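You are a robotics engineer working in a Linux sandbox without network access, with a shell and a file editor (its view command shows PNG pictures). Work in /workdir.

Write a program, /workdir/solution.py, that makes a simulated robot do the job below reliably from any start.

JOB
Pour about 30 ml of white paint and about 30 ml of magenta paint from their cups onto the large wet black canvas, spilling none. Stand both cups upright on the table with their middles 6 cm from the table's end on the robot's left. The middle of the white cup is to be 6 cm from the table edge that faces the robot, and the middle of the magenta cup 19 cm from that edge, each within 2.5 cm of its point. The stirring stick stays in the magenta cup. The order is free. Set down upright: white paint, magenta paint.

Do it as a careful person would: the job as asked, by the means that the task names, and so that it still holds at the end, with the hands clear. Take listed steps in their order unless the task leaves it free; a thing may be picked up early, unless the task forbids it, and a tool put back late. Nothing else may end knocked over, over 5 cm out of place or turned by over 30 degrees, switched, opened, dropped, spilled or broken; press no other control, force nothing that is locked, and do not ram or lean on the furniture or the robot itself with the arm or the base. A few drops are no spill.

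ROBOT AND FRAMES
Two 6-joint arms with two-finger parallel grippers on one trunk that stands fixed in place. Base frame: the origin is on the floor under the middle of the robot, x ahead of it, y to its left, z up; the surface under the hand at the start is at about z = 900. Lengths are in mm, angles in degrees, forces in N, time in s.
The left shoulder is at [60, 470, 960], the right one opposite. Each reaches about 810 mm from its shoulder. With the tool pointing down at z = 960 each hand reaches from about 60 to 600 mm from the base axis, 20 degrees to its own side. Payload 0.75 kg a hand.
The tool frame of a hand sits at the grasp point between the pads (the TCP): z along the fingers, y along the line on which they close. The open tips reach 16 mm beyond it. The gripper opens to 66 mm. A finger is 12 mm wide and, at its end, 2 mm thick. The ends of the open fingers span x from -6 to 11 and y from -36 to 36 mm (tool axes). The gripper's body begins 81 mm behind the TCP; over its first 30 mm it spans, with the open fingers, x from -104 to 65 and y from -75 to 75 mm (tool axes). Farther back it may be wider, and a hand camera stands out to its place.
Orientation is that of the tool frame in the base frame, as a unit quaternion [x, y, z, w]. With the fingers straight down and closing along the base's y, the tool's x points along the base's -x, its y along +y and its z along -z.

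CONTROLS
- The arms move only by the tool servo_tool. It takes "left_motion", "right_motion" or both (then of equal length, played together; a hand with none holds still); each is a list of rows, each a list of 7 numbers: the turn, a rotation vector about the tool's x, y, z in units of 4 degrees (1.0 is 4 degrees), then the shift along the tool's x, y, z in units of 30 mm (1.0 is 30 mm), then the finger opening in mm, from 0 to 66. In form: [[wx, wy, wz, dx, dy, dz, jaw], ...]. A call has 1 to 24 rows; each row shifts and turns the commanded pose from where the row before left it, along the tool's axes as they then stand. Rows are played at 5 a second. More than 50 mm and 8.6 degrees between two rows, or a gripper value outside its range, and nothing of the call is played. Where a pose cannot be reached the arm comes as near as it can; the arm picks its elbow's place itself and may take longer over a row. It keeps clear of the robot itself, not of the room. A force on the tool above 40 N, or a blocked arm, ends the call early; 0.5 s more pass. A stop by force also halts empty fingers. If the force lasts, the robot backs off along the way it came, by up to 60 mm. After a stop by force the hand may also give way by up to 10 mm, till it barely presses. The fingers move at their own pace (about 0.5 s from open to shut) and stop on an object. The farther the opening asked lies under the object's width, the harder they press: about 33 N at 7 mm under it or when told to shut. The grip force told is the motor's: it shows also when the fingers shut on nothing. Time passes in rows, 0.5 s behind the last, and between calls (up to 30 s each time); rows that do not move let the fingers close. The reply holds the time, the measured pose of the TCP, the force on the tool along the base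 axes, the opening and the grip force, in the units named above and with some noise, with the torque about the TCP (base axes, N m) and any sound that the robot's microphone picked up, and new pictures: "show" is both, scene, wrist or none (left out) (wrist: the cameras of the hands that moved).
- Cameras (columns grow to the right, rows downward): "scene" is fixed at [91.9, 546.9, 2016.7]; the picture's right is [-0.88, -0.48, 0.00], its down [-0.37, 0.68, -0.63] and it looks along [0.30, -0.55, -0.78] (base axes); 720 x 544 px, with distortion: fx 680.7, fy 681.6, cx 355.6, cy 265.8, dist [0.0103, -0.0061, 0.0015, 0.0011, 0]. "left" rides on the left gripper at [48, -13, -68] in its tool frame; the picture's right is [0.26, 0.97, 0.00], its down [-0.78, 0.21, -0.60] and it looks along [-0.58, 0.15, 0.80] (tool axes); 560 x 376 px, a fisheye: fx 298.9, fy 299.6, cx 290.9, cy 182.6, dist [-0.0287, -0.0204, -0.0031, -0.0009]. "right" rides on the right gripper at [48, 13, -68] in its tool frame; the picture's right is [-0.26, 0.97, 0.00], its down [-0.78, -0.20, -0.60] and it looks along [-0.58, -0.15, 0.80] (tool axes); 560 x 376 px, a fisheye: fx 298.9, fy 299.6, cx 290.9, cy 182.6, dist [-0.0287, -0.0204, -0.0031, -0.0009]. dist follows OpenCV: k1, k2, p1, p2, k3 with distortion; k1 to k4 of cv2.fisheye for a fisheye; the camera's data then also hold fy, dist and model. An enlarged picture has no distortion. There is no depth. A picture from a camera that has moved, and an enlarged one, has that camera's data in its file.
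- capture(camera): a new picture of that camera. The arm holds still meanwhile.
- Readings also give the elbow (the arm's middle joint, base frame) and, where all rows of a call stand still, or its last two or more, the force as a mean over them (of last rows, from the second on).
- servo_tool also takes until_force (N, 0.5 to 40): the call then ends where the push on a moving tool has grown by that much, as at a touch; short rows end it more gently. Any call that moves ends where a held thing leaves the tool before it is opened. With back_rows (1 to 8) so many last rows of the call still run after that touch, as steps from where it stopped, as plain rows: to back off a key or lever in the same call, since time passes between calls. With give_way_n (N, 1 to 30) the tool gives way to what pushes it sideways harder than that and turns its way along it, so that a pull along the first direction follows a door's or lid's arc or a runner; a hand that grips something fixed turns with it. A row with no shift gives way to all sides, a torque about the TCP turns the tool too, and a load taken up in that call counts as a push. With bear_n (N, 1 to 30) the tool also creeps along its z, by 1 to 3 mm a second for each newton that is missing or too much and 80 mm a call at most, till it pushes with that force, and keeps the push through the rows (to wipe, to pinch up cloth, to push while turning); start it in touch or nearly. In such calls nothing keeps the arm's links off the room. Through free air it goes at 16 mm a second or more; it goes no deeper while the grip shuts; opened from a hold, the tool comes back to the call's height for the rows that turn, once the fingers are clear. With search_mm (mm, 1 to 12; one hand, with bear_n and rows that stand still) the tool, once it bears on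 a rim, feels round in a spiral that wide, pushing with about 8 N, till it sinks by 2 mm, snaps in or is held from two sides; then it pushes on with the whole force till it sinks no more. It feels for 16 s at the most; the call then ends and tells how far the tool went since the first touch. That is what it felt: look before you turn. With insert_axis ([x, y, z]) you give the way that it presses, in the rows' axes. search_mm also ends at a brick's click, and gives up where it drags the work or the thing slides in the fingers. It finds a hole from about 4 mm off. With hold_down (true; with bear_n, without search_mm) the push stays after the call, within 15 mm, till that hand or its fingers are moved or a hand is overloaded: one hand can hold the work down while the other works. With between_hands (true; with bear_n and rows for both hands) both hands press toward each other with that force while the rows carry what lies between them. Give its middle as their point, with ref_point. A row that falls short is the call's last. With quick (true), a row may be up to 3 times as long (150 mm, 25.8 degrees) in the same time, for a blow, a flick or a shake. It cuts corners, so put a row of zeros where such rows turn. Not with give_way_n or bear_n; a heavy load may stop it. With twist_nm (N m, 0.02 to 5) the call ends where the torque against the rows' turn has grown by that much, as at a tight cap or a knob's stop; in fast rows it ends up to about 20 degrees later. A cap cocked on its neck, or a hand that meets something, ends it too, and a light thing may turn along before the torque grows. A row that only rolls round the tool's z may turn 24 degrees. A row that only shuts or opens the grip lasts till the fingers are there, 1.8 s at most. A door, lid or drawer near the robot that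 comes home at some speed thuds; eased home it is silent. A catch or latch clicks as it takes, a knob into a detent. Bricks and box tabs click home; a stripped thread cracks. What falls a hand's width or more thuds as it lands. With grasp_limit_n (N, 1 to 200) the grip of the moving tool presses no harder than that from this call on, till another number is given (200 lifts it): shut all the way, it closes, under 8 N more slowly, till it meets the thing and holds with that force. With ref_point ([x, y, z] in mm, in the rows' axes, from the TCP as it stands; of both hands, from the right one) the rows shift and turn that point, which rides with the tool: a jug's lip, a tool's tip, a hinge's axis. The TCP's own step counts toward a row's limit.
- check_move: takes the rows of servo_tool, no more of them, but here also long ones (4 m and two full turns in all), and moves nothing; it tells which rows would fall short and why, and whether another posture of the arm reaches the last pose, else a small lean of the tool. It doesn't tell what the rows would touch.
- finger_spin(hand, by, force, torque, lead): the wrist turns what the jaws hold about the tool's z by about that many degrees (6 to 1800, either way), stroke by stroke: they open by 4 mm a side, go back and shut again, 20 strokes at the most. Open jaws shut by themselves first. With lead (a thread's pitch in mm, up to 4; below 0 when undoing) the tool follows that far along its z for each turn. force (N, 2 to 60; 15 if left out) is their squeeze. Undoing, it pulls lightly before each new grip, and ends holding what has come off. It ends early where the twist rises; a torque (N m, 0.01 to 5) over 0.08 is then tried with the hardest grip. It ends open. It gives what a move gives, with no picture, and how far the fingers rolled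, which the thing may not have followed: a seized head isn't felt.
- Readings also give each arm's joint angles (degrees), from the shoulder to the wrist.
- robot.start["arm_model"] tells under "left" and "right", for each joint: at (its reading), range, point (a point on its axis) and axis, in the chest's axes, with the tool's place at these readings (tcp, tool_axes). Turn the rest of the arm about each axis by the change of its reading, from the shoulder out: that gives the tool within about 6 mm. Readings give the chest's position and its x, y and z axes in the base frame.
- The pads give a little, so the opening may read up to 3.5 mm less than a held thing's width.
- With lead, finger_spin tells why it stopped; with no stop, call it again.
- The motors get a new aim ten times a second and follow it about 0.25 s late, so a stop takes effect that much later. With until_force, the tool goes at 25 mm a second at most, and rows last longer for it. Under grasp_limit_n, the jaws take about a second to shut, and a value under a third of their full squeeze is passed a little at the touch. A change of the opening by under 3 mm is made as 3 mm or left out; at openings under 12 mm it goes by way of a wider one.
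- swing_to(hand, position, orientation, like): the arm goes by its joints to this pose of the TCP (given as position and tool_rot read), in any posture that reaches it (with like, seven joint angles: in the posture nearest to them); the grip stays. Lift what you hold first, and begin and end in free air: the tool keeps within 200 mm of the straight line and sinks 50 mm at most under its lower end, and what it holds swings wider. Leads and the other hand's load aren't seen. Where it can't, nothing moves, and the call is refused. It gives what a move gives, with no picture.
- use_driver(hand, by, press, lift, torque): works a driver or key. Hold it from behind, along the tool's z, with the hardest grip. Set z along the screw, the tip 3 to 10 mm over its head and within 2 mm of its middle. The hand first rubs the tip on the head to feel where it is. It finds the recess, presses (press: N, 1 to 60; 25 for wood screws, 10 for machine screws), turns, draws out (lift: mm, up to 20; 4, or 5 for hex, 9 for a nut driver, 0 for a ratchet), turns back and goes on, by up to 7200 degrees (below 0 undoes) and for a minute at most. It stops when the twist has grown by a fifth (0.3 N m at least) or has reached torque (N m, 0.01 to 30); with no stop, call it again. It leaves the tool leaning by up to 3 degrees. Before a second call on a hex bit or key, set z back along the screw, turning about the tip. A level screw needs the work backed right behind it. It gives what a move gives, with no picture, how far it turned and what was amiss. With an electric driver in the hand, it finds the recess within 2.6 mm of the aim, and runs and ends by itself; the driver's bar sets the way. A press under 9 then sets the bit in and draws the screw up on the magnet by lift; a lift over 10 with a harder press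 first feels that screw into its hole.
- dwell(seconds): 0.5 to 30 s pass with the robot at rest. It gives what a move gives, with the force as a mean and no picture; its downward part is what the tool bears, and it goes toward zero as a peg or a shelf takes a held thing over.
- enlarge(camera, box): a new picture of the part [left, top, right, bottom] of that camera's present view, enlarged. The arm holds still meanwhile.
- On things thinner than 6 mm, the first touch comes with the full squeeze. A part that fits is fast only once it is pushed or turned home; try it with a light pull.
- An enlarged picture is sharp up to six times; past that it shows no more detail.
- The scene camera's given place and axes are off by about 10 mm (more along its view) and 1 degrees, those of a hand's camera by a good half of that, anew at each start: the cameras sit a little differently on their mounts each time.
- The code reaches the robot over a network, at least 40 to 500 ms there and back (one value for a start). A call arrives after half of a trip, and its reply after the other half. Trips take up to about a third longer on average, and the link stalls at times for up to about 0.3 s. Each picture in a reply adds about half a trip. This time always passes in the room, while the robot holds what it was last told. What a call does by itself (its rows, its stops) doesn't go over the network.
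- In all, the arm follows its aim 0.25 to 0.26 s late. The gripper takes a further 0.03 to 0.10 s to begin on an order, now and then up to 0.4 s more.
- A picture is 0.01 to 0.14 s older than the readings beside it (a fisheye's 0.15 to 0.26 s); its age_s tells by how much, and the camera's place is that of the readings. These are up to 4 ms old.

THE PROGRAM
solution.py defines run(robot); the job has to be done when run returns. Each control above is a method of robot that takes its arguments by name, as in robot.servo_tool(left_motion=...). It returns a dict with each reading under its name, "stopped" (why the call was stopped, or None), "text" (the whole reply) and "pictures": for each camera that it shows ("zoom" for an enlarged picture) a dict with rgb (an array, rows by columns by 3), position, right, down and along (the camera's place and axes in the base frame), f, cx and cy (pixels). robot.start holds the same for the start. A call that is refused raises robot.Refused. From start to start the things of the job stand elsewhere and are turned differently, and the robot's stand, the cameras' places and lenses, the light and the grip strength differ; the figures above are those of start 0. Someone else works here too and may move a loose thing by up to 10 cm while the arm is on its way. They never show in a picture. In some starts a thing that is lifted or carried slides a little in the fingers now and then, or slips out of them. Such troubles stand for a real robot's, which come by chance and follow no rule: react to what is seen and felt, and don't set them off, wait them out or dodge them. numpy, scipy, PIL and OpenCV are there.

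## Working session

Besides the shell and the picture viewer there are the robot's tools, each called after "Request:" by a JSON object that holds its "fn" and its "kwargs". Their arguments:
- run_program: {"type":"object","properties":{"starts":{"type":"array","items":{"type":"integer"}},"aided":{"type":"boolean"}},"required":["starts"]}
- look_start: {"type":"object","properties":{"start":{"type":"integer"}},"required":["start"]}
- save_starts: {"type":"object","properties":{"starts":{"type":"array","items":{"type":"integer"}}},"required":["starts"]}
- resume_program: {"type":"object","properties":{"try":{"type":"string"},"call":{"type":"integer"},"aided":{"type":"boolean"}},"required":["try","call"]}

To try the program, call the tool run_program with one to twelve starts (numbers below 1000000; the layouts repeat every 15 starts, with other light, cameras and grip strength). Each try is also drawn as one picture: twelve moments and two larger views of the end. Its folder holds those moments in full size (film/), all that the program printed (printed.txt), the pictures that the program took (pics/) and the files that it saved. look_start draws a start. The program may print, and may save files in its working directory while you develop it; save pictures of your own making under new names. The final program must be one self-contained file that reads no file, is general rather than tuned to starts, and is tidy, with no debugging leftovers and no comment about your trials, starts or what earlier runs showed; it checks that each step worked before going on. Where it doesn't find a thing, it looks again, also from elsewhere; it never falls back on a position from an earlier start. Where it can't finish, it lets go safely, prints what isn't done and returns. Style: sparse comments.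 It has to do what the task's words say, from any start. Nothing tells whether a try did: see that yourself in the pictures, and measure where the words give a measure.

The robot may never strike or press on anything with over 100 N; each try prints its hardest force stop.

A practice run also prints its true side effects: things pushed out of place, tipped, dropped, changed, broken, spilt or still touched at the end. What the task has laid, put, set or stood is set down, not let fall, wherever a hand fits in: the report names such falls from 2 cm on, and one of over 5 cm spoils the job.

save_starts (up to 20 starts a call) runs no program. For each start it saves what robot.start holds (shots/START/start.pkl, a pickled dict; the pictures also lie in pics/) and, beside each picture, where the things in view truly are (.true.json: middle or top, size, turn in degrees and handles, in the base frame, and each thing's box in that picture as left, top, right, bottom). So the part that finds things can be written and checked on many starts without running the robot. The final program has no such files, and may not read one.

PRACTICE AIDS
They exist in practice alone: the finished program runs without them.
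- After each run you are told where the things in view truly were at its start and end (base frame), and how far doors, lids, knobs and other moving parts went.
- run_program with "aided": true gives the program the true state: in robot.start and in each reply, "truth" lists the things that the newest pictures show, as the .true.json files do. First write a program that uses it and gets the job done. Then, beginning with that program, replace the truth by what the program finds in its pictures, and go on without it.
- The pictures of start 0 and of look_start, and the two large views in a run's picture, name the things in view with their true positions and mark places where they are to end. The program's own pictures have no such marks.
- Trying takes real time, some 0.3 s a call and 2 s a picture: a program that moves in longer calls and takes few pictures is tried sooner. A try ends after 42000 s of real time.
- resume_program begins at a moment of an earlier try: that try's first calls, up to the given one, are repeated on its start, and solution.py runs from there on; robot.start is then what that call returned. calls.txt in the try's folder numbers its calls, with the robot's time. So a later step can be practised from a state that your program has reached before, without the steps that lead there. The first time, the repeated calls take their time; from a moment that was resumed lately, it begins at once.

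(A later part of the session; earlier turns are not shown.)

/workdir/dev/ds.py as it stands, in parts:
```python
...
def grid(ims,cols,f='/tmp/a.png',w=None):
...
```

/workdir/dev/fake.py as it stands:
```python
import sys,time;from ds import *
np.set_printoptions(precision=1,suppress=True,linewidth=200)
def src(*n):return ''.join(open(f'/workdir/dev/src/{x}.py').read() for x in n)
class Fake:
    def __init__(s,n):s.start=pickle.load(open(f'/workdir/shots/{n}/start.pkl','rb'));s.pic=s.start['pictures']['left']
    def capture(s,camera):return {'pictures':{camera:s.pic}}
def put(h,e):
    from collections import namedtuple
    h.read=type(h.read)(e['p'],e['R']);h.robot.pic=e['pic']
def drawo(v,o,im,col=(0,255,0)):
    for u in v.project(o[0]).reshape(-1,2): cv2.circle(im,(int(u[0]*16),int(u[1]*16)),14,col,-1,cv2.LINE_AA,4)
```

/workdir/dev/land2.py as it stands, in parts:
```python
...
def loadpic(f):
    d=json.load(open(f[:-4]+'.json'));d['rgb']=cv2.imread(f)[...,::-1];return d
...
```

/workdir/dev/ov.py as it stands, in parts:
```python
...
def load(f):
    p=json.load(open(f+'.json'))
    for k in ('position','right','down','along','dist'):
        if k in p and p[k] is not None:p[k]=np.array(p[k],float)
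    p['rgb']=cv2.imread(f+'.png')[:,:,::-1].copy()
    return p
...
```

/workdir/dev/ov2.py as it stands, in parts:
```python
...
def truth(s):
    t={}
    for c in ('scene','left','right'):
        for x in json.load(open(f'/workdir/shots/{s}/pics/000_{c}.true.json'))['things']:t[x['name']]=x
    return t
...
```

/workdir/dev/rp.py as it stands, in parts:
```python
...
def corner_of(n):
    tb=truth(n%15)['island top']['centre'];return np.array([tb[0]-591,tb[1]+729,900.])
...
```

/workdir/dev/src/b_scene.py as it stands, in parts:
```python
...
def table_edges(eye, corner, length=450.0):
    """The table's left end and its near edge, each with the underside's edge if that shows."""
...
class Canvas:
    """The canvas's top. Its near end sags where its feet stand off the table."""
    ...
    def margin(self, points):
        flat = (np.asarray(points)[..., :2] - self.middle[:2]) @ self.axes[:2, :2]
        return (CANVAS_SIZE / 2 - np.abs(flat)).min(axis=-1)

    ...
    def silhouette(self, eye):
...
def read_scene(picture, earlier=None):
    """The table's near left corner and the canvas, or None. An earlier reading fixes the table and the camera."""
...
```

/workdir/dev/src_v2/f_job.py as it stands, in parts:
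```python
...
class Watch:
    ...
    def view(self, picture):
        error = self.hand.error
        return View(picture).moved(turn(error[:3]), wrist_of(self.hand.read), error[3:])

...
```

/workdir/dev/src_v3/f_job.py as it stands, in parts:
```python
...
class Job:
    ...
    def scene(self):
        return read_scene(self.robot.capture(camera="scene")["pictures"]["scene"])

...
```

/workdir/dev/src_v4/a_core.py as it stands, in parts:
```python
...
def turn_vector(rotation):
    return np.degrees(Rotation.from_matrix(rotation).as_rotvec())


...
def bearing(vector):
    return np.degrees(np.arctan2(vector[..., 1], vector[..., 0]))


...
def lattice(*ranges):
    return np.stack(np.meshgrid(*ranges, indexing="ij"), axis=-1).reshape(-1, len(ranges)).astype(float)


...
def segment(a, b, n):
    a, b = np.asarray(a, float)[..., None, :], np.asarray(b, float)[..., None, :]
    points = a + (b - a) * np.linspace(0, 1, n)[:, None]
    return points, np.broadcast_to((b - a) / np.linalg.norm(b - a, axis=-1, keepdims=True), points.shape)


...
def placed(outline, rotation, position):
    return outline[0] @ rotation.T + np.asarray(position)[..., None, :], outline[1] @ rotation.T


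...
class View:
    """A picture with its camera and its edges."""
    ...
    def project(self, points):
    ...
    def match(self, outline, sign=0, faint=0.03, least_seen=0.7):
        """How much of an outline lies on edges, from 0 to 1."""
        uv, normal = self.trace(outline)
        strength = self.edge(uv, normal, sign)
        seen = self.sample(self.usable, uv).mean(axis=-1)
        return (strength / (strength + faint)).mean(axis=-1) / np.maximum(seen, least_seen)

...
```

View /workdir/runs/022_start75/film.png

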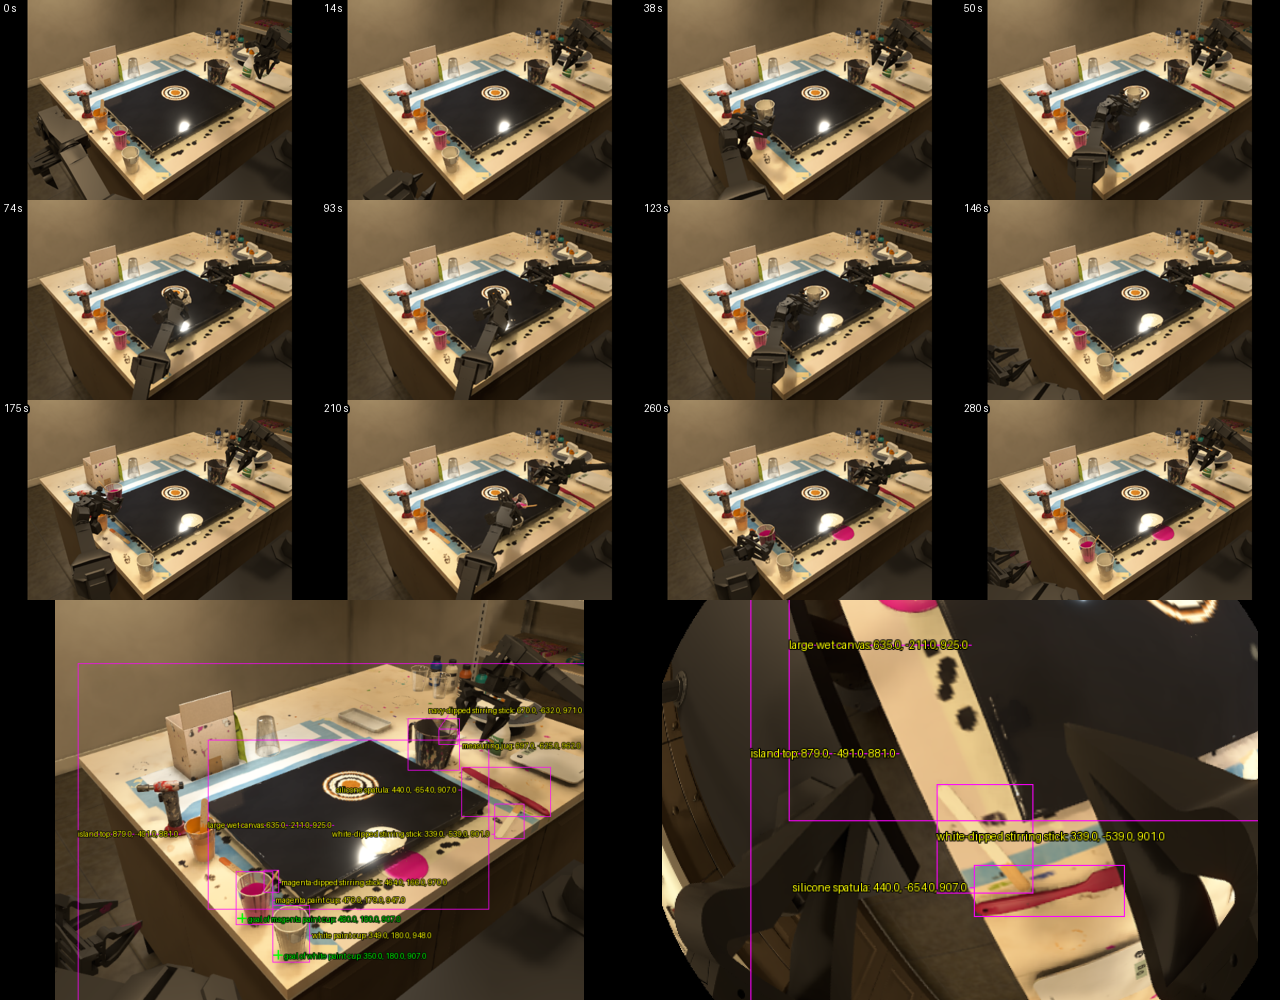

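```bash
cd /workdir/dev; cat rp.py | head -30; python - <<'EOF'
from rp import *
import pickle
L=pickle.load(open('/workdir/runs/022_start75/log.pkl','rb'))
on=False
for e in L:
    k=e['kind']
    if k=='spot':
        print('SPOT',e['name'],e['spot'].round(),'pose',e['pose'][0].round(),'shown',e['shown'][0].round(),'toward',round(e['toward']),'canvas',e['canvas'][0].round(),'corner',e['corner']);on=e['name']=='magenta'
    if not on:continue
    if k=='steer' and e['side']=='left':
        p,A=e['true'];print(f"{e['t']:.1f} L {p.round()} hd {bearing(A[:,2]):.0f} pitch {-np.degrees(np.arcsin(A[2,2])):.0f} roll {np.degrees(np.arcsin(A[2,1])):.0f} w {e['w']} g {e['g']} F {e['F']}", 'HEARD '+e['text'].split('heard')[1][:30] if 'heard' in e['text'] else '')
    if k=='puddle':print('   puddle',round(e['area']),round(e['tilt'],1))
EOF
ls ../runs/022_start75/pics | tr '\n' ' ' | sed 's/[0-9a-z_]*\.json//g' | cut -c1-1500
```

```text
import os
from fake import *
exec(src('a_core','b_scene','c_hand','d_cups','e_plan','f_job'))
def corner_of(n):
    tb=truth(n%15)['island top']['centre'];return np.array([tb[0]-591,tb[1]+729,900.])
def looks(run):
    "yields (index, sight, read, fit entry, picture entry) for each fitted left look"
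    n=int(run.split('start')[1]);L=pickle.load(open(f'/workdir/runs/{run}/log.pkl','rb'));r=Fake(n%15);h=Hand(r,'left');out=[]
    for i,e in enumerate(L):
        if e['kind']=='pic' and e['side']=='left':
            h.read=Pose(*e['read']);r.pic=e['pic'];sight=h.look()
            if L[i+1]['kind']=='fit':out.append((i,sight,h.read,L[i+1],e))
    return L,out
def overlay(v,c,cups,text=''):
    im=np.clip(v.colour*200,0,255).astype(np.uint8)
    for n,f in cups.items():drawo(v,cup_outline(v.eye,f,LOOKS[n]),im,{'white':(0,255,0),'magenta':(0,255,255),'other':(0,0,255)}[n])
    for o in table_edges(v.eye,c):drawo(v,placed(o,np.eye(3),c),im)
    cv2.putText(im,text,(5,290),0,.5,(255,255,0));return im[:300]
if __name__=='__main__':
    ims=[]
    for run,sel in (('013_start4',[0,1]),('013_start5',[3,4,5,6,7,8,9])):
        L,o=looks(run)
        for k in sel:
            i,sight,read,f,e=o[k];ims.append(overlay(sight(f['error']),f['corner'],f['cups'],f"{run} t{e['t']:.0f} "+' '.join(f"{n[0]}{q:.2f}" for n,q in f['shows'].items())))
    grid(ims,3)
    T=truth(0)
    for n in T:
        if 'cup' in n:print(n,T[n]['size'],T[n]['centre'])
SPOT white [ 442. -188.  942.] pose [ 493. -145. 1050.] shown [ 459.  -90. 1100.] toward -137 canvas [ 602. -350.  946.] corner [282. 219. 900.]
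SPOT magenta [ 386. -201.  941.] pose [ 435. -185. 1050.] shown [ 406. -127. 1100.] toward -147 canvas [ 602. -350.  946.] corner [282. 219. 900.]
180.0 L [ 410. -127. 1171.] hd -87 pitch 16 roll 0 w 52.4 g 6.7 F [-15.7, 18.1, -9.3] 
181.3 L [ 411. -130. 1113.] hd -88 pitch 17 roll 1 w 52.2 g 5.8 F [13.7, -12.9, 1.4] 
186.1 L [ 408. -129. 1095.] hd -88 pitch 17 roll 1 w 52.2 g 5.9 F [14.3, -15.7, -1.4] 
198.4 L [ 430. -179. 1079.] hd -65 pitch 24 roll -38 w 52.3 g 6.3 F [-13.5, 22.5, -6.5] 
199.8 L [ 435. -184. 1062.] hd -63 pitch 24 roll -38 w 52.3 g 5.6 F [2.2, -0.9, 5.3] 
200.8 L [ 435. -185. 1053.] hd -63 pitch 24 roll -37 w 52.3 g 6.2 F [2.8, -2.1, 4.7] 
202.3 L [ 436. -185. 1048.] hd -61 pitch 25 roll -40 w 52.3 g 5.8 F [-14.7, 25.0, -4.9] 
   puddle 0 43.1
204.8 L [ 436. -185. 1047.] hd -60 pitch 25 roll -42 w 52.3 g 6.4 F [-2.2, 4.5, 1.3] 
   puddle 0 45.8
207.5 L [ 435. -186. 1047.] hd -59 pitch 25 roll -45 w 52.3 g 6.5 F [-14.1, 23.2, -5.0] 
   puddle 0 48.8
209.9 L [ 436. -185. 1047.] hd -58 pitch 25 roll -47 w 52.3 g 6.3 F [-5.7, 13.4, -2.0] 
   puddle 0 51.1
212.2 L [ 436. -185. 1047.] hd -58 pitch 25 roll -48 w 52.3 g 6.5 F [-11.0, 20.4, -4.8] 
   puddle 0 51.9
214.5 L [ 436. -185. 1047.] hd -57 pitch 25 roll -49 w 52.3 g 6.1 F [-2.2, 3.7, 1.2] 
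   puddle 0 53.3
216.7 L [ 436. -185. 1046.] hd -56 pitch 25 roll -50 w 52.3 g 6.3 F [3.8, -4.5, 4.6] 
   puddle 0 54.3
219.0 L [ 436. -185. 1045.] hd -56 pitch 25 roll -50 w 52.3 g 5.8 F [-0.3, 1.8, 2.4] 
   puddle 0 55.2
221.3 L [ 436. -185. 1045.] hd -56 pitch 25 roll -51 w 52.3 g 5.8 F [-3.5, 10.0, -1.3] 
   puddle 0 56.2
223.6 L [ 436. -185. 1046.] hd -55 pitch 25 roll -52 w 52.3 g 6.2 F [4.4, -6.7, 4.6] 
   puddle 120 57.2
228.7 L [ 435. -186. 1046.] hd -54 pitch 25 roll -55 w 52.3 g 6.5 F [-10.2, 18.6, -4.0] 
233.3 L [ 434. -186. 1046.] hd -52 pitch 24 roll -58 w 52.3 g 6.5 F [-7.9, 16.1, -3.2] 
238.6 L [ 434. -187. 1045.] hd -52 pitch 24 roll -58 w 52.3 g 6.1 F [-4.9, 12.0, -1.8] 
242.6 L [ 433. -188. 1044.] hd -67 pitch 24 roll -28 w 52.3 g 6.9 F [-1.6, -0.8, -0.2] 
245.6 L [ 412. -131. 1095.] hd -86 pitch 16 roll 1 w 52.2 g 5.1 F [15.4, -19.8, -0.9] 
250.3 L [ 408. -127. 1102.] hd -87 pitch 15 roll 1 w 52.2 g 6.0 F [11.6, -14.8, -2.2] 
   puddle 4125 0.7
253.2 L [ 408. -128. 1173.] hd -87 pitch 16 roll 1 w 52.2 g 6.0 F [-11.2, 11.7, -5.7] 
256.7 L [ 481.  152. 1163.] hd -76 pitch 16 roll 1 w 52.2 g 6.3 F [16.0, -6.8, 2.2] 
259.9 L [ 475.  155. 1007.] hd -75 pitch 15 roll -0 w 52.2 g 6.1 F [1.5, -0.8, 4.6] 
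261.8 L [471. 156. 978.] hd -75 pitch 15 roll 0 w 52.2 g 5.9 F [1.6, 0.5, 4.2] 
263.6 L [473. 156. 953.] hd -75 pitch 15 roll -0 w 52.2 g 6.6 F [4.0, 0.8, 1.6] 
264.8 L [473. 156. 947.] hd -75 pitch 15 roll 0 w 52.2 g 5.5 F [-4.0, 1.8, 5.6] 
268.0 L [473. 156. 947.] hd -75 pitch 15 roll 0 w 66.0 g 0.0 F [-4.3, 0.8, 0.4] 
269.5 L [462. 200. 947.] hd -75 pitch 16 roll 2 w 66.0 g 0.1 F [12.8, -4.2, -5.9] 
271.3 L [ 429.  329. 1006.] hd -76 pitch 16 roll 3 w 66.0 g 0.0 F [6.5, 0.0, -7.3] 
272.6 L [438. 296. 962.] hd -75 pitch 0 roll -0 w 66.0 g 0.0 F [2.9, 1.3, 4.8] 
275.3 L [ 386.  441. 1153.] hd -81 pitch 16 roll 2 w 66.0 g 0.1 F [2.0, -1.3, -6.5] 
 000_left.png  000_right.png  000_scene.png  001_scene.png  006_left.png  009_left.png  010_zoom.png  013_left.png  016_left.png  028_scene.png  039_right.png  040_zoom.png  041_zoom.png  047_right.png  050_right.png  052_right.png  055_right.png  057_right.png  060_right.png  062_right.png  064_right.png  067_right.png  069_right.png  071_right.png  074_right.png  085_zoom.png  086_right.png  100_left.png  101_zoom.png  104_left.png  106_left.png  107_zoom.png  111_left.png  113_left.png  124_scene.png  132_right.png  133_zoom.png  134_zoom.png  140_right.png  142_right.png  144_right.png  147_right.png  149_right.png  151_right.png  153_right.png  155_right.png  158_right.png  160_right.png  169_zoom.png  170_right.png  182_left.png  183_zoom.png  186_left.png  188_scene.png 
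```

```bash
cd /workdir/dev; cat > t_ov.py <<'EOF'
from rp import *
from land2 import loadpic
def show(p,r,txt):
    im=np.array(p['rgb']).copy()
    if r:
        v=r.view
        for u in v.project(r.canvas.silhouette(v.eye)[0]):cv2.circle(im,(int(u[0]*16),int(u[1]*16)),24,(0,255,0),-1,cv2.LINE_AA,4)
        for o in table_edges(v.eye,r.corner,1100):
            for u in v.project(placed(o,np.eye(3),r.corner)[0]):cv2.circle(im,(int(u[0]*16),int(u[1]*16)),24,(0,255,255),-1,cv2.LINE_AA,4)
        txt+=f" {r.canvas.middle.round()} yaw {bearing(r.canvas.axes[:,0]):.0f} shows {r.shows:.2f}"
    cv2.putText(im,txt,(5,20),0,.55,(255,255,0));print(txt);return im
if __name__=='__main__':
    F=sorted(glob.glob(f'/workdir/runs/{sys.argv[1]}/pics/*scene.png'));ims=[];s=None
    for f in F[1:5]:
        p=loadpic(f);r=read_scene(p,s);s=s or r;ims.append(show(p,r,f[-13:]))
    grid(ims,2)
EOF
python t_ov.py 022_start75
```

```text
001_scene.png [ 674. -277.  947.] yaw 89 shows 0.48
028_scene.png [ 602. -350.  946.] yaw -0 shows 0.38
124_scene.png [ 602. -351.  946.] yaw -0 shows 0.38
188_scene.png [ 674. -277.  947.] yaw 89 shows 0.47
```

View /tmp/a.png

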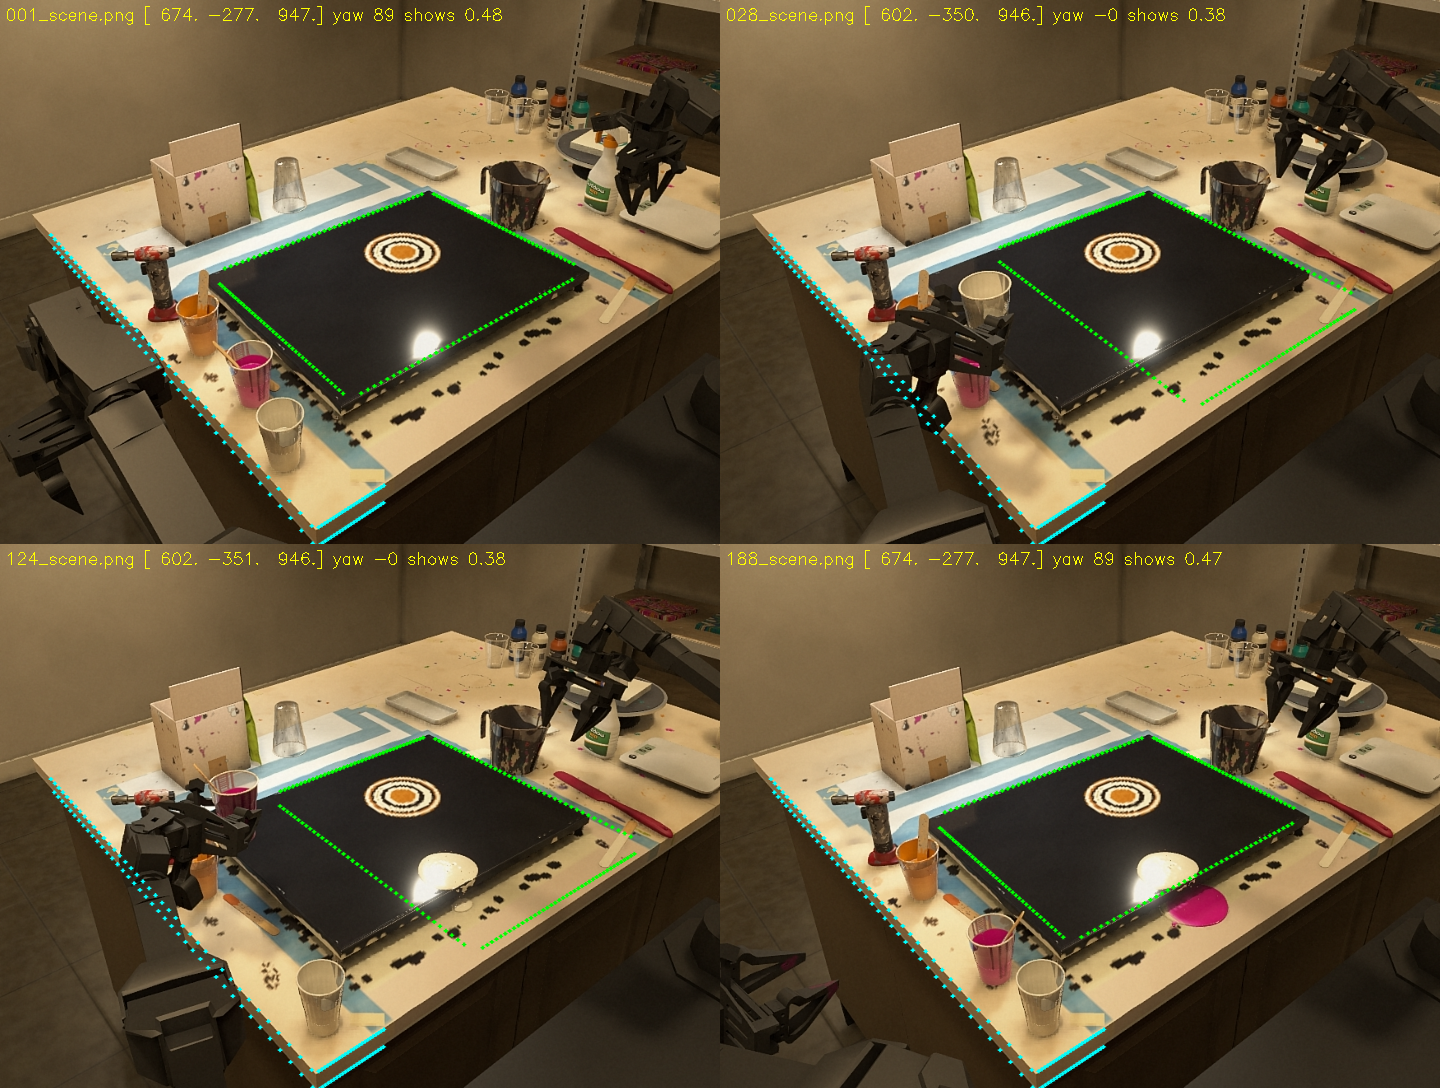

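Request:
{"fn": "save_starts", "kwargs": {"starts": [920,921,922,923,924,925,926,927,928,929,930,931,932,933,934,935,936,937,938,939]}}

```text
shots/920: start.pkl, pics/000_scene.true.json, pics/000_right.true.json, pics/000_left.true.json
shots/921: start.pkl, pics/000_scene.true.json, pics/000_right.true.json, pics/000_left.true.json
shots/922: start.pkl, pics/000_scene.true.json, pics/000_right.true.json, pics/000_left.true.json
shots/923: start.pkl, pics/000_scene.true.json, pics/000_right.true.json, pics/000_left.true.json
shots/924: start.pkl, pics/000_scene.true.json, pics/000_right.true.json, pics/000_left.true.json
shots/925: start.pkl, pics/000_scene.true.json, pics/000_right.true.json, pics/000_left.true.json
shots/926: start.pkl, pics/000_scene.true.json, pics/000_right.true.json, pics/000_left.true.json
shots/927: start.pkl, pics/000_scene.true.json, pics/000_right.true.json, pics/000_left.true.json
shots/928: start.pkl, pics/000_scene.true.json, pics/000_right.true.json, pics/000_left.true.json
shots/929: start.pkl, pics/000_scene.true.json, pics/000_right.true.json, pics/000_left.true.json
shots/930: start.pkl, pics/000_scene.true.json, pics/000_right.true.json, pics/000_left.true.json
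shots/931: start.pkl, pics/000_scene.true.json, pics/000_right.true.json, pics/000_left.true.json
shots/932: start.pkl, pics/000_scene.true.json, pics/000_right.true.json, pics/000_left.true.json
shots/933: start.pkl, pics/000_scene.true.json, pics/000_right.true.json, pics/000_left.true.json
shots/934: start.pkl, pics/000_scene.true.json, pics/000_right.true.json, pics/000_left.true.json
shots/935: start.pkl, pics/000_scene.true.json, pics/000_right.true.json, pics/000_left.true.json
shots/936: start.pkl, pics/000_scene.true.json, pics/000_right.true.json, pics/000_left.true.json
shots/937: start.pkl, pics/000_scene.true.json, pics/000_right.true.json, pics/000_left.true.json
shots/938: start.pkl, pics/000_scene.true.json, pics/000_right.true.json, pics/000_left.true.json
shots/939: start.pkl, pics/000_scene.true.json, pics/000_right.true.json, pics/000_left.true.json
```

Request:
{"fn": "save_starts", "kwargs": {"starts": [940,941,942,943,944,945,946,947,948,949,950,951,952,953,954,955,956,957,958,959]}}

```text
shots/940: start.pkl, pics/000_scene.true.json, pics/000_right.true.json, pics/000_left.true.json
shots/941: start.pkl, pics/000_scene.true.json, pics/000_right.true.json, pics/000_left.true.json
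shots/942: start.pkl, pics/000_scene.true.json, pics/000_right.true.json, pics/000_left.true.json
shots/943: start.pkl, pics/000_scene.true.json, pics/000_right.true.json, pics/000_left.true.json
shots/944: start.pkl, pics/000_scene.true.json, pics/000_right.true.json, pics/000_left.true.json
shots/945: start.pkl, pics/000_scene.true.json, pics/000_right.true.json, pics/000_left.true.json
shots/946: start.pkl, pics/000_scene.true.json, pics/000_right.true.json, pics/000_left.true.json
shots/947: start.pkl, pics/000_scene.true.json, pics/000_right.true.json, pics/000_left.true.json
shots/948: start.pkl, pics/000_scene.true.json, pics/000_right.true.json, pics/000_left.true.json
shots/949: start.pkl, pics/000_scene.true.json, pics/000_right.true.json, pics/000_left.true.json
shots/950: start.pkl, pics/000_scene.true.json, pics/000_right.true.json, pics/000_left.true.json
shots/951: start.pkl, pics/000_scene.true.json, pics/000_right.true.json, pics/000_left.true.json
shots/952: start.pkl, pics/000_scene.true.json, pics/000_right.true.json, pics/000_left.true.json
shots/953: start.pkl, pics/000_scene.true.json, pics/000_right.true.json, pics/000_left.true.json
shots/954: start.pkl, pics/000_scene.true.json, pics/000_right.true.json, pics/000_left.true.json
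shots/955: start.pkl, pics/000_scene.true.json, pics/000_right.true.json, pics/000_left.true.json
shots/956: start.pkl, pics/000_scene.true.json, pics/000_right.true.json, pics/000_left.true.json
shots/957: start.pkl, pics/000_scene.true.json, pics/000_right.true.json, pics/000_left.true.json
shots/958: start.pkl, pics/000_scene.true.json, pics/000_right.true.json, pics/000_left.true.json
shots/959: start.pkl, pics/000_scene.true.json, pics/000_right.true.json, pics/000_left.true.json
```

Request:
{"fn": "save_starts", "kwargs": {"starts": [960,961,962,963,964,965,966,967,968,969,970,971,972,973,974,975,976,977,978,979]}}

```text
shots/960: start.pkl, pics/000_scene.true.json, pics/000_right.true.json, pics/000_left.true.json
shots/961: start.pkl, pics/000_scene.true.json, pics/000_right.true.json, pics/000_left.true.json
shots/962: start.pkl, pics/000_scene.true.json, pics/000_right.true.json, pics/000_left.true.json
shots/963: start.pkl, pics/000_scene.true.json, pics/000_right.true.json, pics/000_left.true.json
shots/964: start.pkl, pics/000_scene.true.json, pics/000_right.true.json, pics/000_left.true.json
shots/965: start.pkl, pics/000_scene.true.json, pics/000_right.true.json, pics/000_left.true.json
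shots/966: start.pkl, pics/000_scene.true.json, pics/000_right.true.json, pics/000_left.true.json
shots/967: start.pkl, pics/000_scene.true.json, pics/000_right.true.json, pics/000_left.true.json
shots/968: start.pkl, pics/000_scene.true.json, pics/000_right.true.json, pics/000_left.true.json
shots/969: start.pkl, pics/000_scene.true.json, pics/000_right.true.json, pics/000_left.true.json
shots/970: start.pkl, pics/000_scene.true.json, pics/000_right.true.json, pics/000_left.true.json
shots/971: start.pkl, pics/000_scene.true.json, pics/000_right.true.json, pics/000_left.true.json
shots/972: start.pkl, pics/000_scene.true.json, pics/000_right.true.json, pics/000_left.true.json
shots/973: start.pkl, pics/000_scene.true.json, pics/000_right.true.json, pics/000_left.true.json
shots/974: start.pkl, pics/000_scene.true.json, pics/000_right.true.json, pics/000_left.true.json
shots/975: start.pkl, pics/000_scene.true.json, pics/000_right.true.json, pics/000_left.true.json
shots/976: start.pkl, pics/000_scene.true.json, pics/000_right.true.json, pics/000_left.true.json
shots/977: start.pkl, pics/000_scene.true.json, pics/000_right.true.json, pics/000_left.true.json
shots/978: start.pkl, pics/000_scene.true.json, pics/000_right.true.json, pics/000_left.true.json
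shots/979: start.pkl, pics/000_scene.true.json, pics/000_right.true.json, pics/000_left.true.json
```

```bash
cd /workdir/dev; python - <<'EOF'
from rp import *
ims=[]
print(truth(0)['island top'],truth(0)['large wet canvas'])
for s in range(900,916):
    p=pickle.load(open(f'/workdir/shots/{s}/start.pkl','rb'))['pictures']['scene'];v=View(p);c=corner_of(s)
    im=np.array(p['rgb']).copy();Q=c+np.array([[0,0,0],[1182,0,0],[1182,-1458,0],[0,-1458,0],[0,0,0]])
    for a,b in zip(Q,Q[1:]):
        for u in v.project(segment(a,b,30)[0]):cv2.circle(im,(int(u[0]),int(u[1])),3,(0,255,0),-1)
    print(s,(v.eye-c).round(),v.focal.round());ims.append(im)
grid(ims,4,w=400)
EOF
```

```text
{'name': 'island top', 'centre': [879.0, -491.0, 881.0], 'size': [1458.0, 1182.0, 38.0], 'yaw': 90.0, 'tilt': 0, 'foot_top_z': [862.0, 900.0], 'box': [9, 15, 588, 305]} {'name': 'large wet canvas', 'centre': [635.0, -211.0, 925.0], 'size': [610.0, 466.0, 50.0], 'yaw': -91.0, 'tilt': 0, 'foot_top_z': [900.0, 950.0], 'box': [275, 25, 596, 326]}
900 [1046.  137.  844.] [543. 543.]
901 [ 673. -854. 1016.] [456. 457.]
902 [  320. -1147.   953.] [634. 635.]
903 [ 880. -695.  994.] [517. 518.]
904 [ 776. -552. 1126.] [503. 504.]
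905 [ 463.  286. 1110.] [658. 659.]
906 [ 948.   30. 1029.] [568. 568.]
907 [  907. -1153.  1012.] [727. 728.]
908 [  579. -1137.   889.] [498. 499.]
909 [  412. -1112.   814.] [550. 551.]
910 [ 838. -992. 1292.] [627. 628.]
911 [-101.  330. 1148.] [728. 729.]
912 [ 984. -924. 1180.] [683. 684.]
913 [  310. -1003.  1110.] [658. 659.]
914 [  656. -1030.   912.] [474. 475.]
915 [ 957. -815.  844.] [548. 549.]
```

View /tmp/a.png

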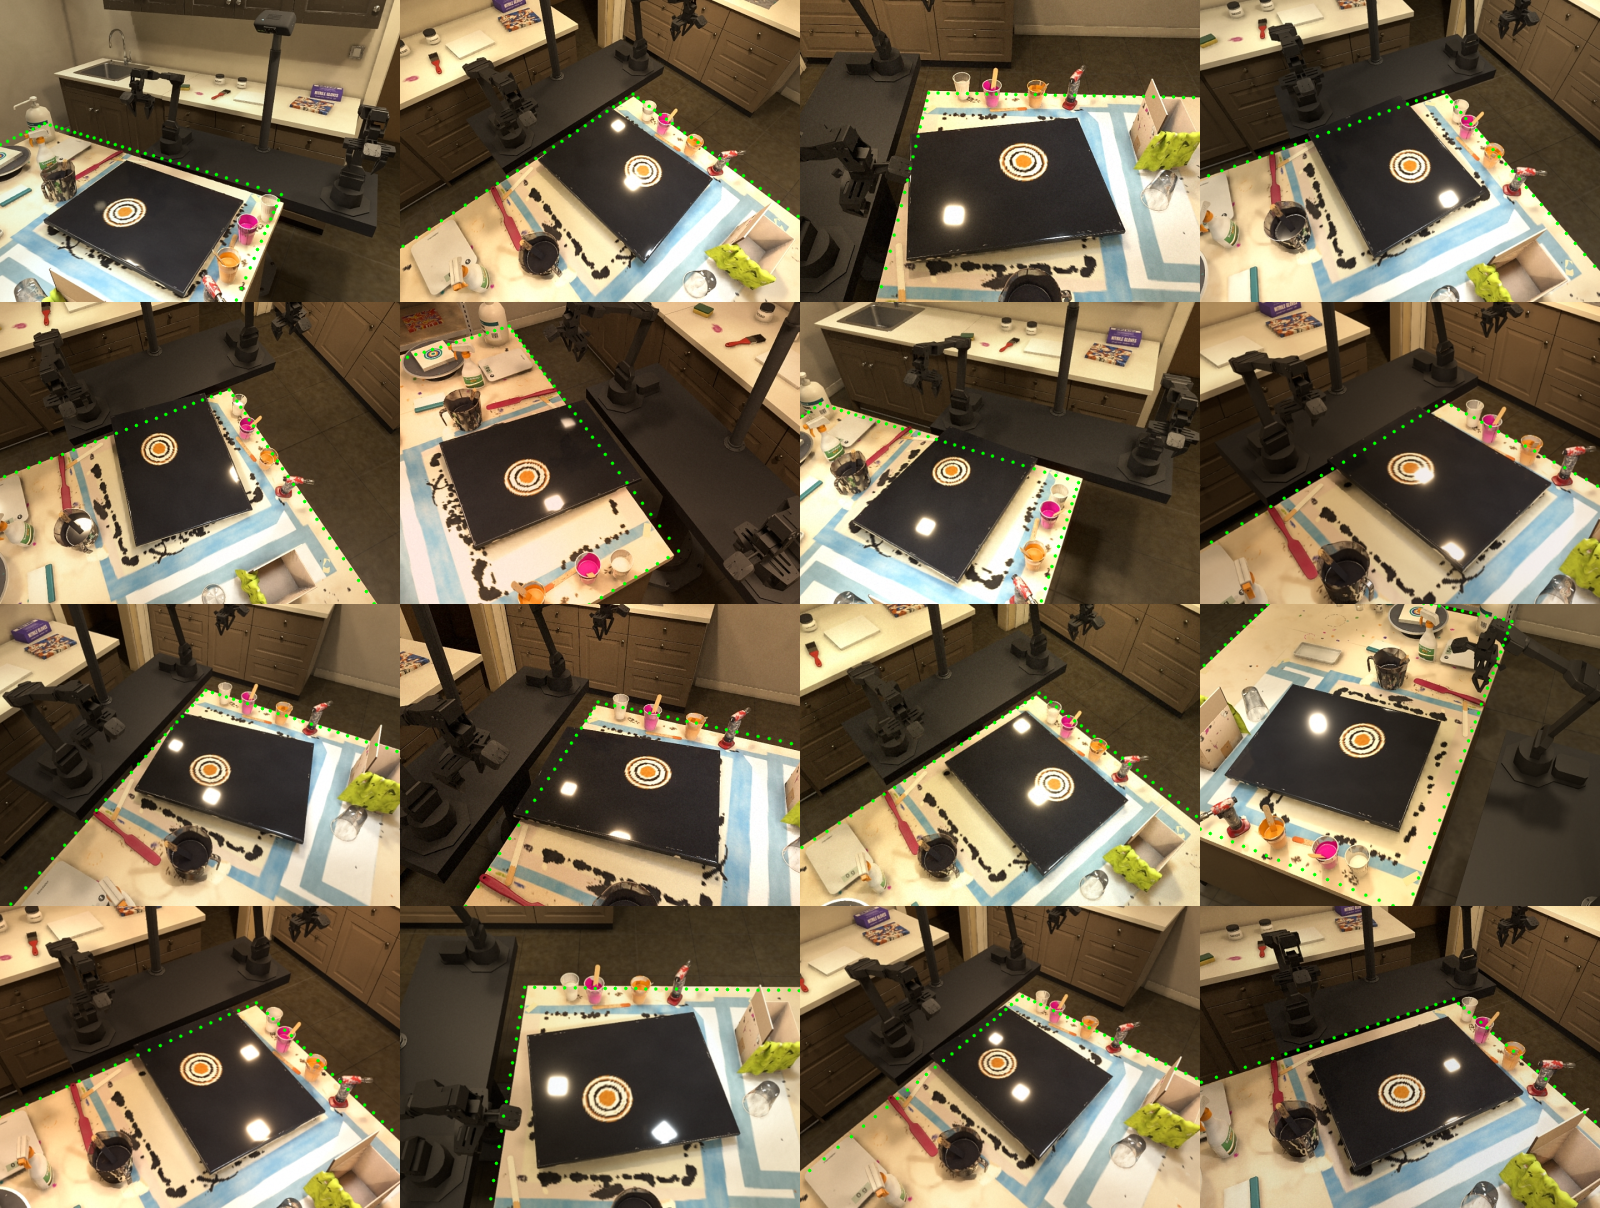

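```bash
cd /workdir/dev; cat > t_scene.py <<'EOF'
from rp import *
from land2 import loadpic
from t_ov import show
import multiprocessing as mp,time
def items():
    I=[(int(os.path.basename(d)),d+'/start.pkl') for d in glob.glob('/workdir/shots/*')];seen={s for s,_ in I}
    for d in sorted(glob.glob('/workdir/runs/0[12]*')):
        s=int(d.split('start')[1])
        if s not in seen and os.path.exists(d+'/pics/000_scene.png'):I.append((s,d+'/pics/000_scene.png'));seen.add(s)
    return sorted(I)
def load(f):return pickle.load(open(f,'rb'))['pictures']['scene'] if f.endswith('pkl') else loadpic(f)
def errs(s,r):
    c0=corner_of(s);tc=truth(s%15)['large wet canvas'];tv=Canvas(*tc['centre'][:2],tc['yaw']);cv=r.canvas
    P=c0+lattice(np.arange(60,420,20),-np.arange(150,520,20),[0]);m=tv.margin(P);k=(m>60)&(m<140)
    d=cv.margin(P[k]-c0+r.corner)-m[k];return d.max(),d.min()
def one(it):
    s,f=it;p=load(f);t=time.time();r=read_scene(p);t=time.time()-t
    if r is None:return s,999,999,'None',None
    o=r.canvas.silhouette(r.view.eye);sides=[r.view.match((o[0][k:k+40],o[1][k:k+40]),-1,.06) for k in range(0,160,40)]
    hi,lo=errs(s,r);v0=View(p);rot=turn_vector(r.view.axes.T@v0.axes)
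    return s,hi,lo,f"corner {(r.corner-corner_of(s))[:2].round()} shows {r.shows:.2f} sides {np.round(sides,2)} rot {rot.round(1)} {t:.1f}s",r[:2]
if __name__=='__main__':
    cv2.setNumThreads(1);I=items()
    if sys.argv[1:]:
        I=[i for i in I if str(i[0]) in sys.argv[1:]];ims=[]
        for s,f in I:p=load(f);ims.append(show(p,read_scene(p),str(s)))
        grid(ims,3 if len(ims)>4 else 2,w=530 if len(ims)>4 else None);sys.exit()
    with mp.Pool(2) as p:R=p.map(one,I,1)
    R.sort(key=lambda r:-max(r[1],-r[2]))
    for r in R[:14]:print(r[0],f'L{r[0]%15} +{r[1]:.0f} {r[2]:.0f}',r[3])
    E=np.array([max(r[1],-r[2]) for r in R]);print(len(R),'median',np.median(E).round(),'90%',np.percentile(E,90).round(),'>25:',(E>25).sum())
    pickle.dump(R,open('/tmp/scene_res.pkl','wb'))
EOF
time python t_scene.py
```

```text
965 L5 +999 999 None
927 L12 +103 -154 corner [ -6. 137.] shows 0.63 sides [0.7 0.4 0.6 0.8] rot [ 0.2 -0.5 -0. ] 1.4s
942 L12 +12 -76 corner [-94.  19.] shows 0.58 sides [0.8 0.2 0.6 0.8] rot [-0.1 -0.5 -0. ] 0.9s
938 L8 +75 8 corner [ 74. -37.] shows 0.70 sides [0.4 0.8 0.7 0.8] rot [ 0.6  0.1 -0. ] 1.4s
87 L12 +2 -73 corner [-88. -19.] shows 0.50 sides [0.8 0.2 0.2 0.8] rot [-0.6 -0.3  1.6] 0.8s
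967 L7 +55 -20 corner [12. -1.] shows 0.51 sides [0.4 0.  0.9 0.8] rot [ 0.1 -0.5  0.3] 1.4s
75 L0 +-44 -48 corner [ -6. -19.] shows 0.48 sides [0.3 0.8 0.8 0. ] rot [-0.5 -0.8  1.3] 1.0s
924 L9 +-10 -33 corner [-20.   5.] shows 0.52 sides [0.5 0.6 0.7 0.3] rot [-0.5 -0.1 -0.9] 1.3s
919 L4 +31 -7 corner [36. 11.] shows 0.57 sides [0.6 0.3 0.7 0.7] rot [-0.  -0.9 -0.8] 1.3s
78 L3 +27 1 corner [24. -1.] shows 0.57 sides [0.7 0.4 0.7 0.4] rot [ 0.2 -0.3 -0.7] 1.1s
9 L9 +26 3 corner [ 30. -25.] shows 0.53 sides [0.7 0.7 0.4 0.4] rot [ 1.   0.2 -1.1] 1.3s
950 L5 +26 -25 corner [ -6. -19.] shows 0.60 sides [0.7 0.8 0.6 0.3] rot [-0.3 -0.8 -1.9] 1.2s
937 L7 +26 -7 corner [  6. -37.] shows 0.51 sides [0.6 0.4 0.6 0.4] rot [ 0.8 -0.7 -1.7] 1.3s
3 L3 +25 10 corner [6. 5.] shows 0.49 sides [0.6 0.2 0.6 0.6] rot [-0.2  0.  -0.9] 1.4s
124 median 9.0 90% 25.0 >25: 13
real	1m14.484s
user	2m13.788s
sys	0m6.145s
```

```bash
cd /workdir/dev; python t_scene.py 965 927 942 938 87 967 75 924 919 >/dev/null
```

```text
(no output)
```

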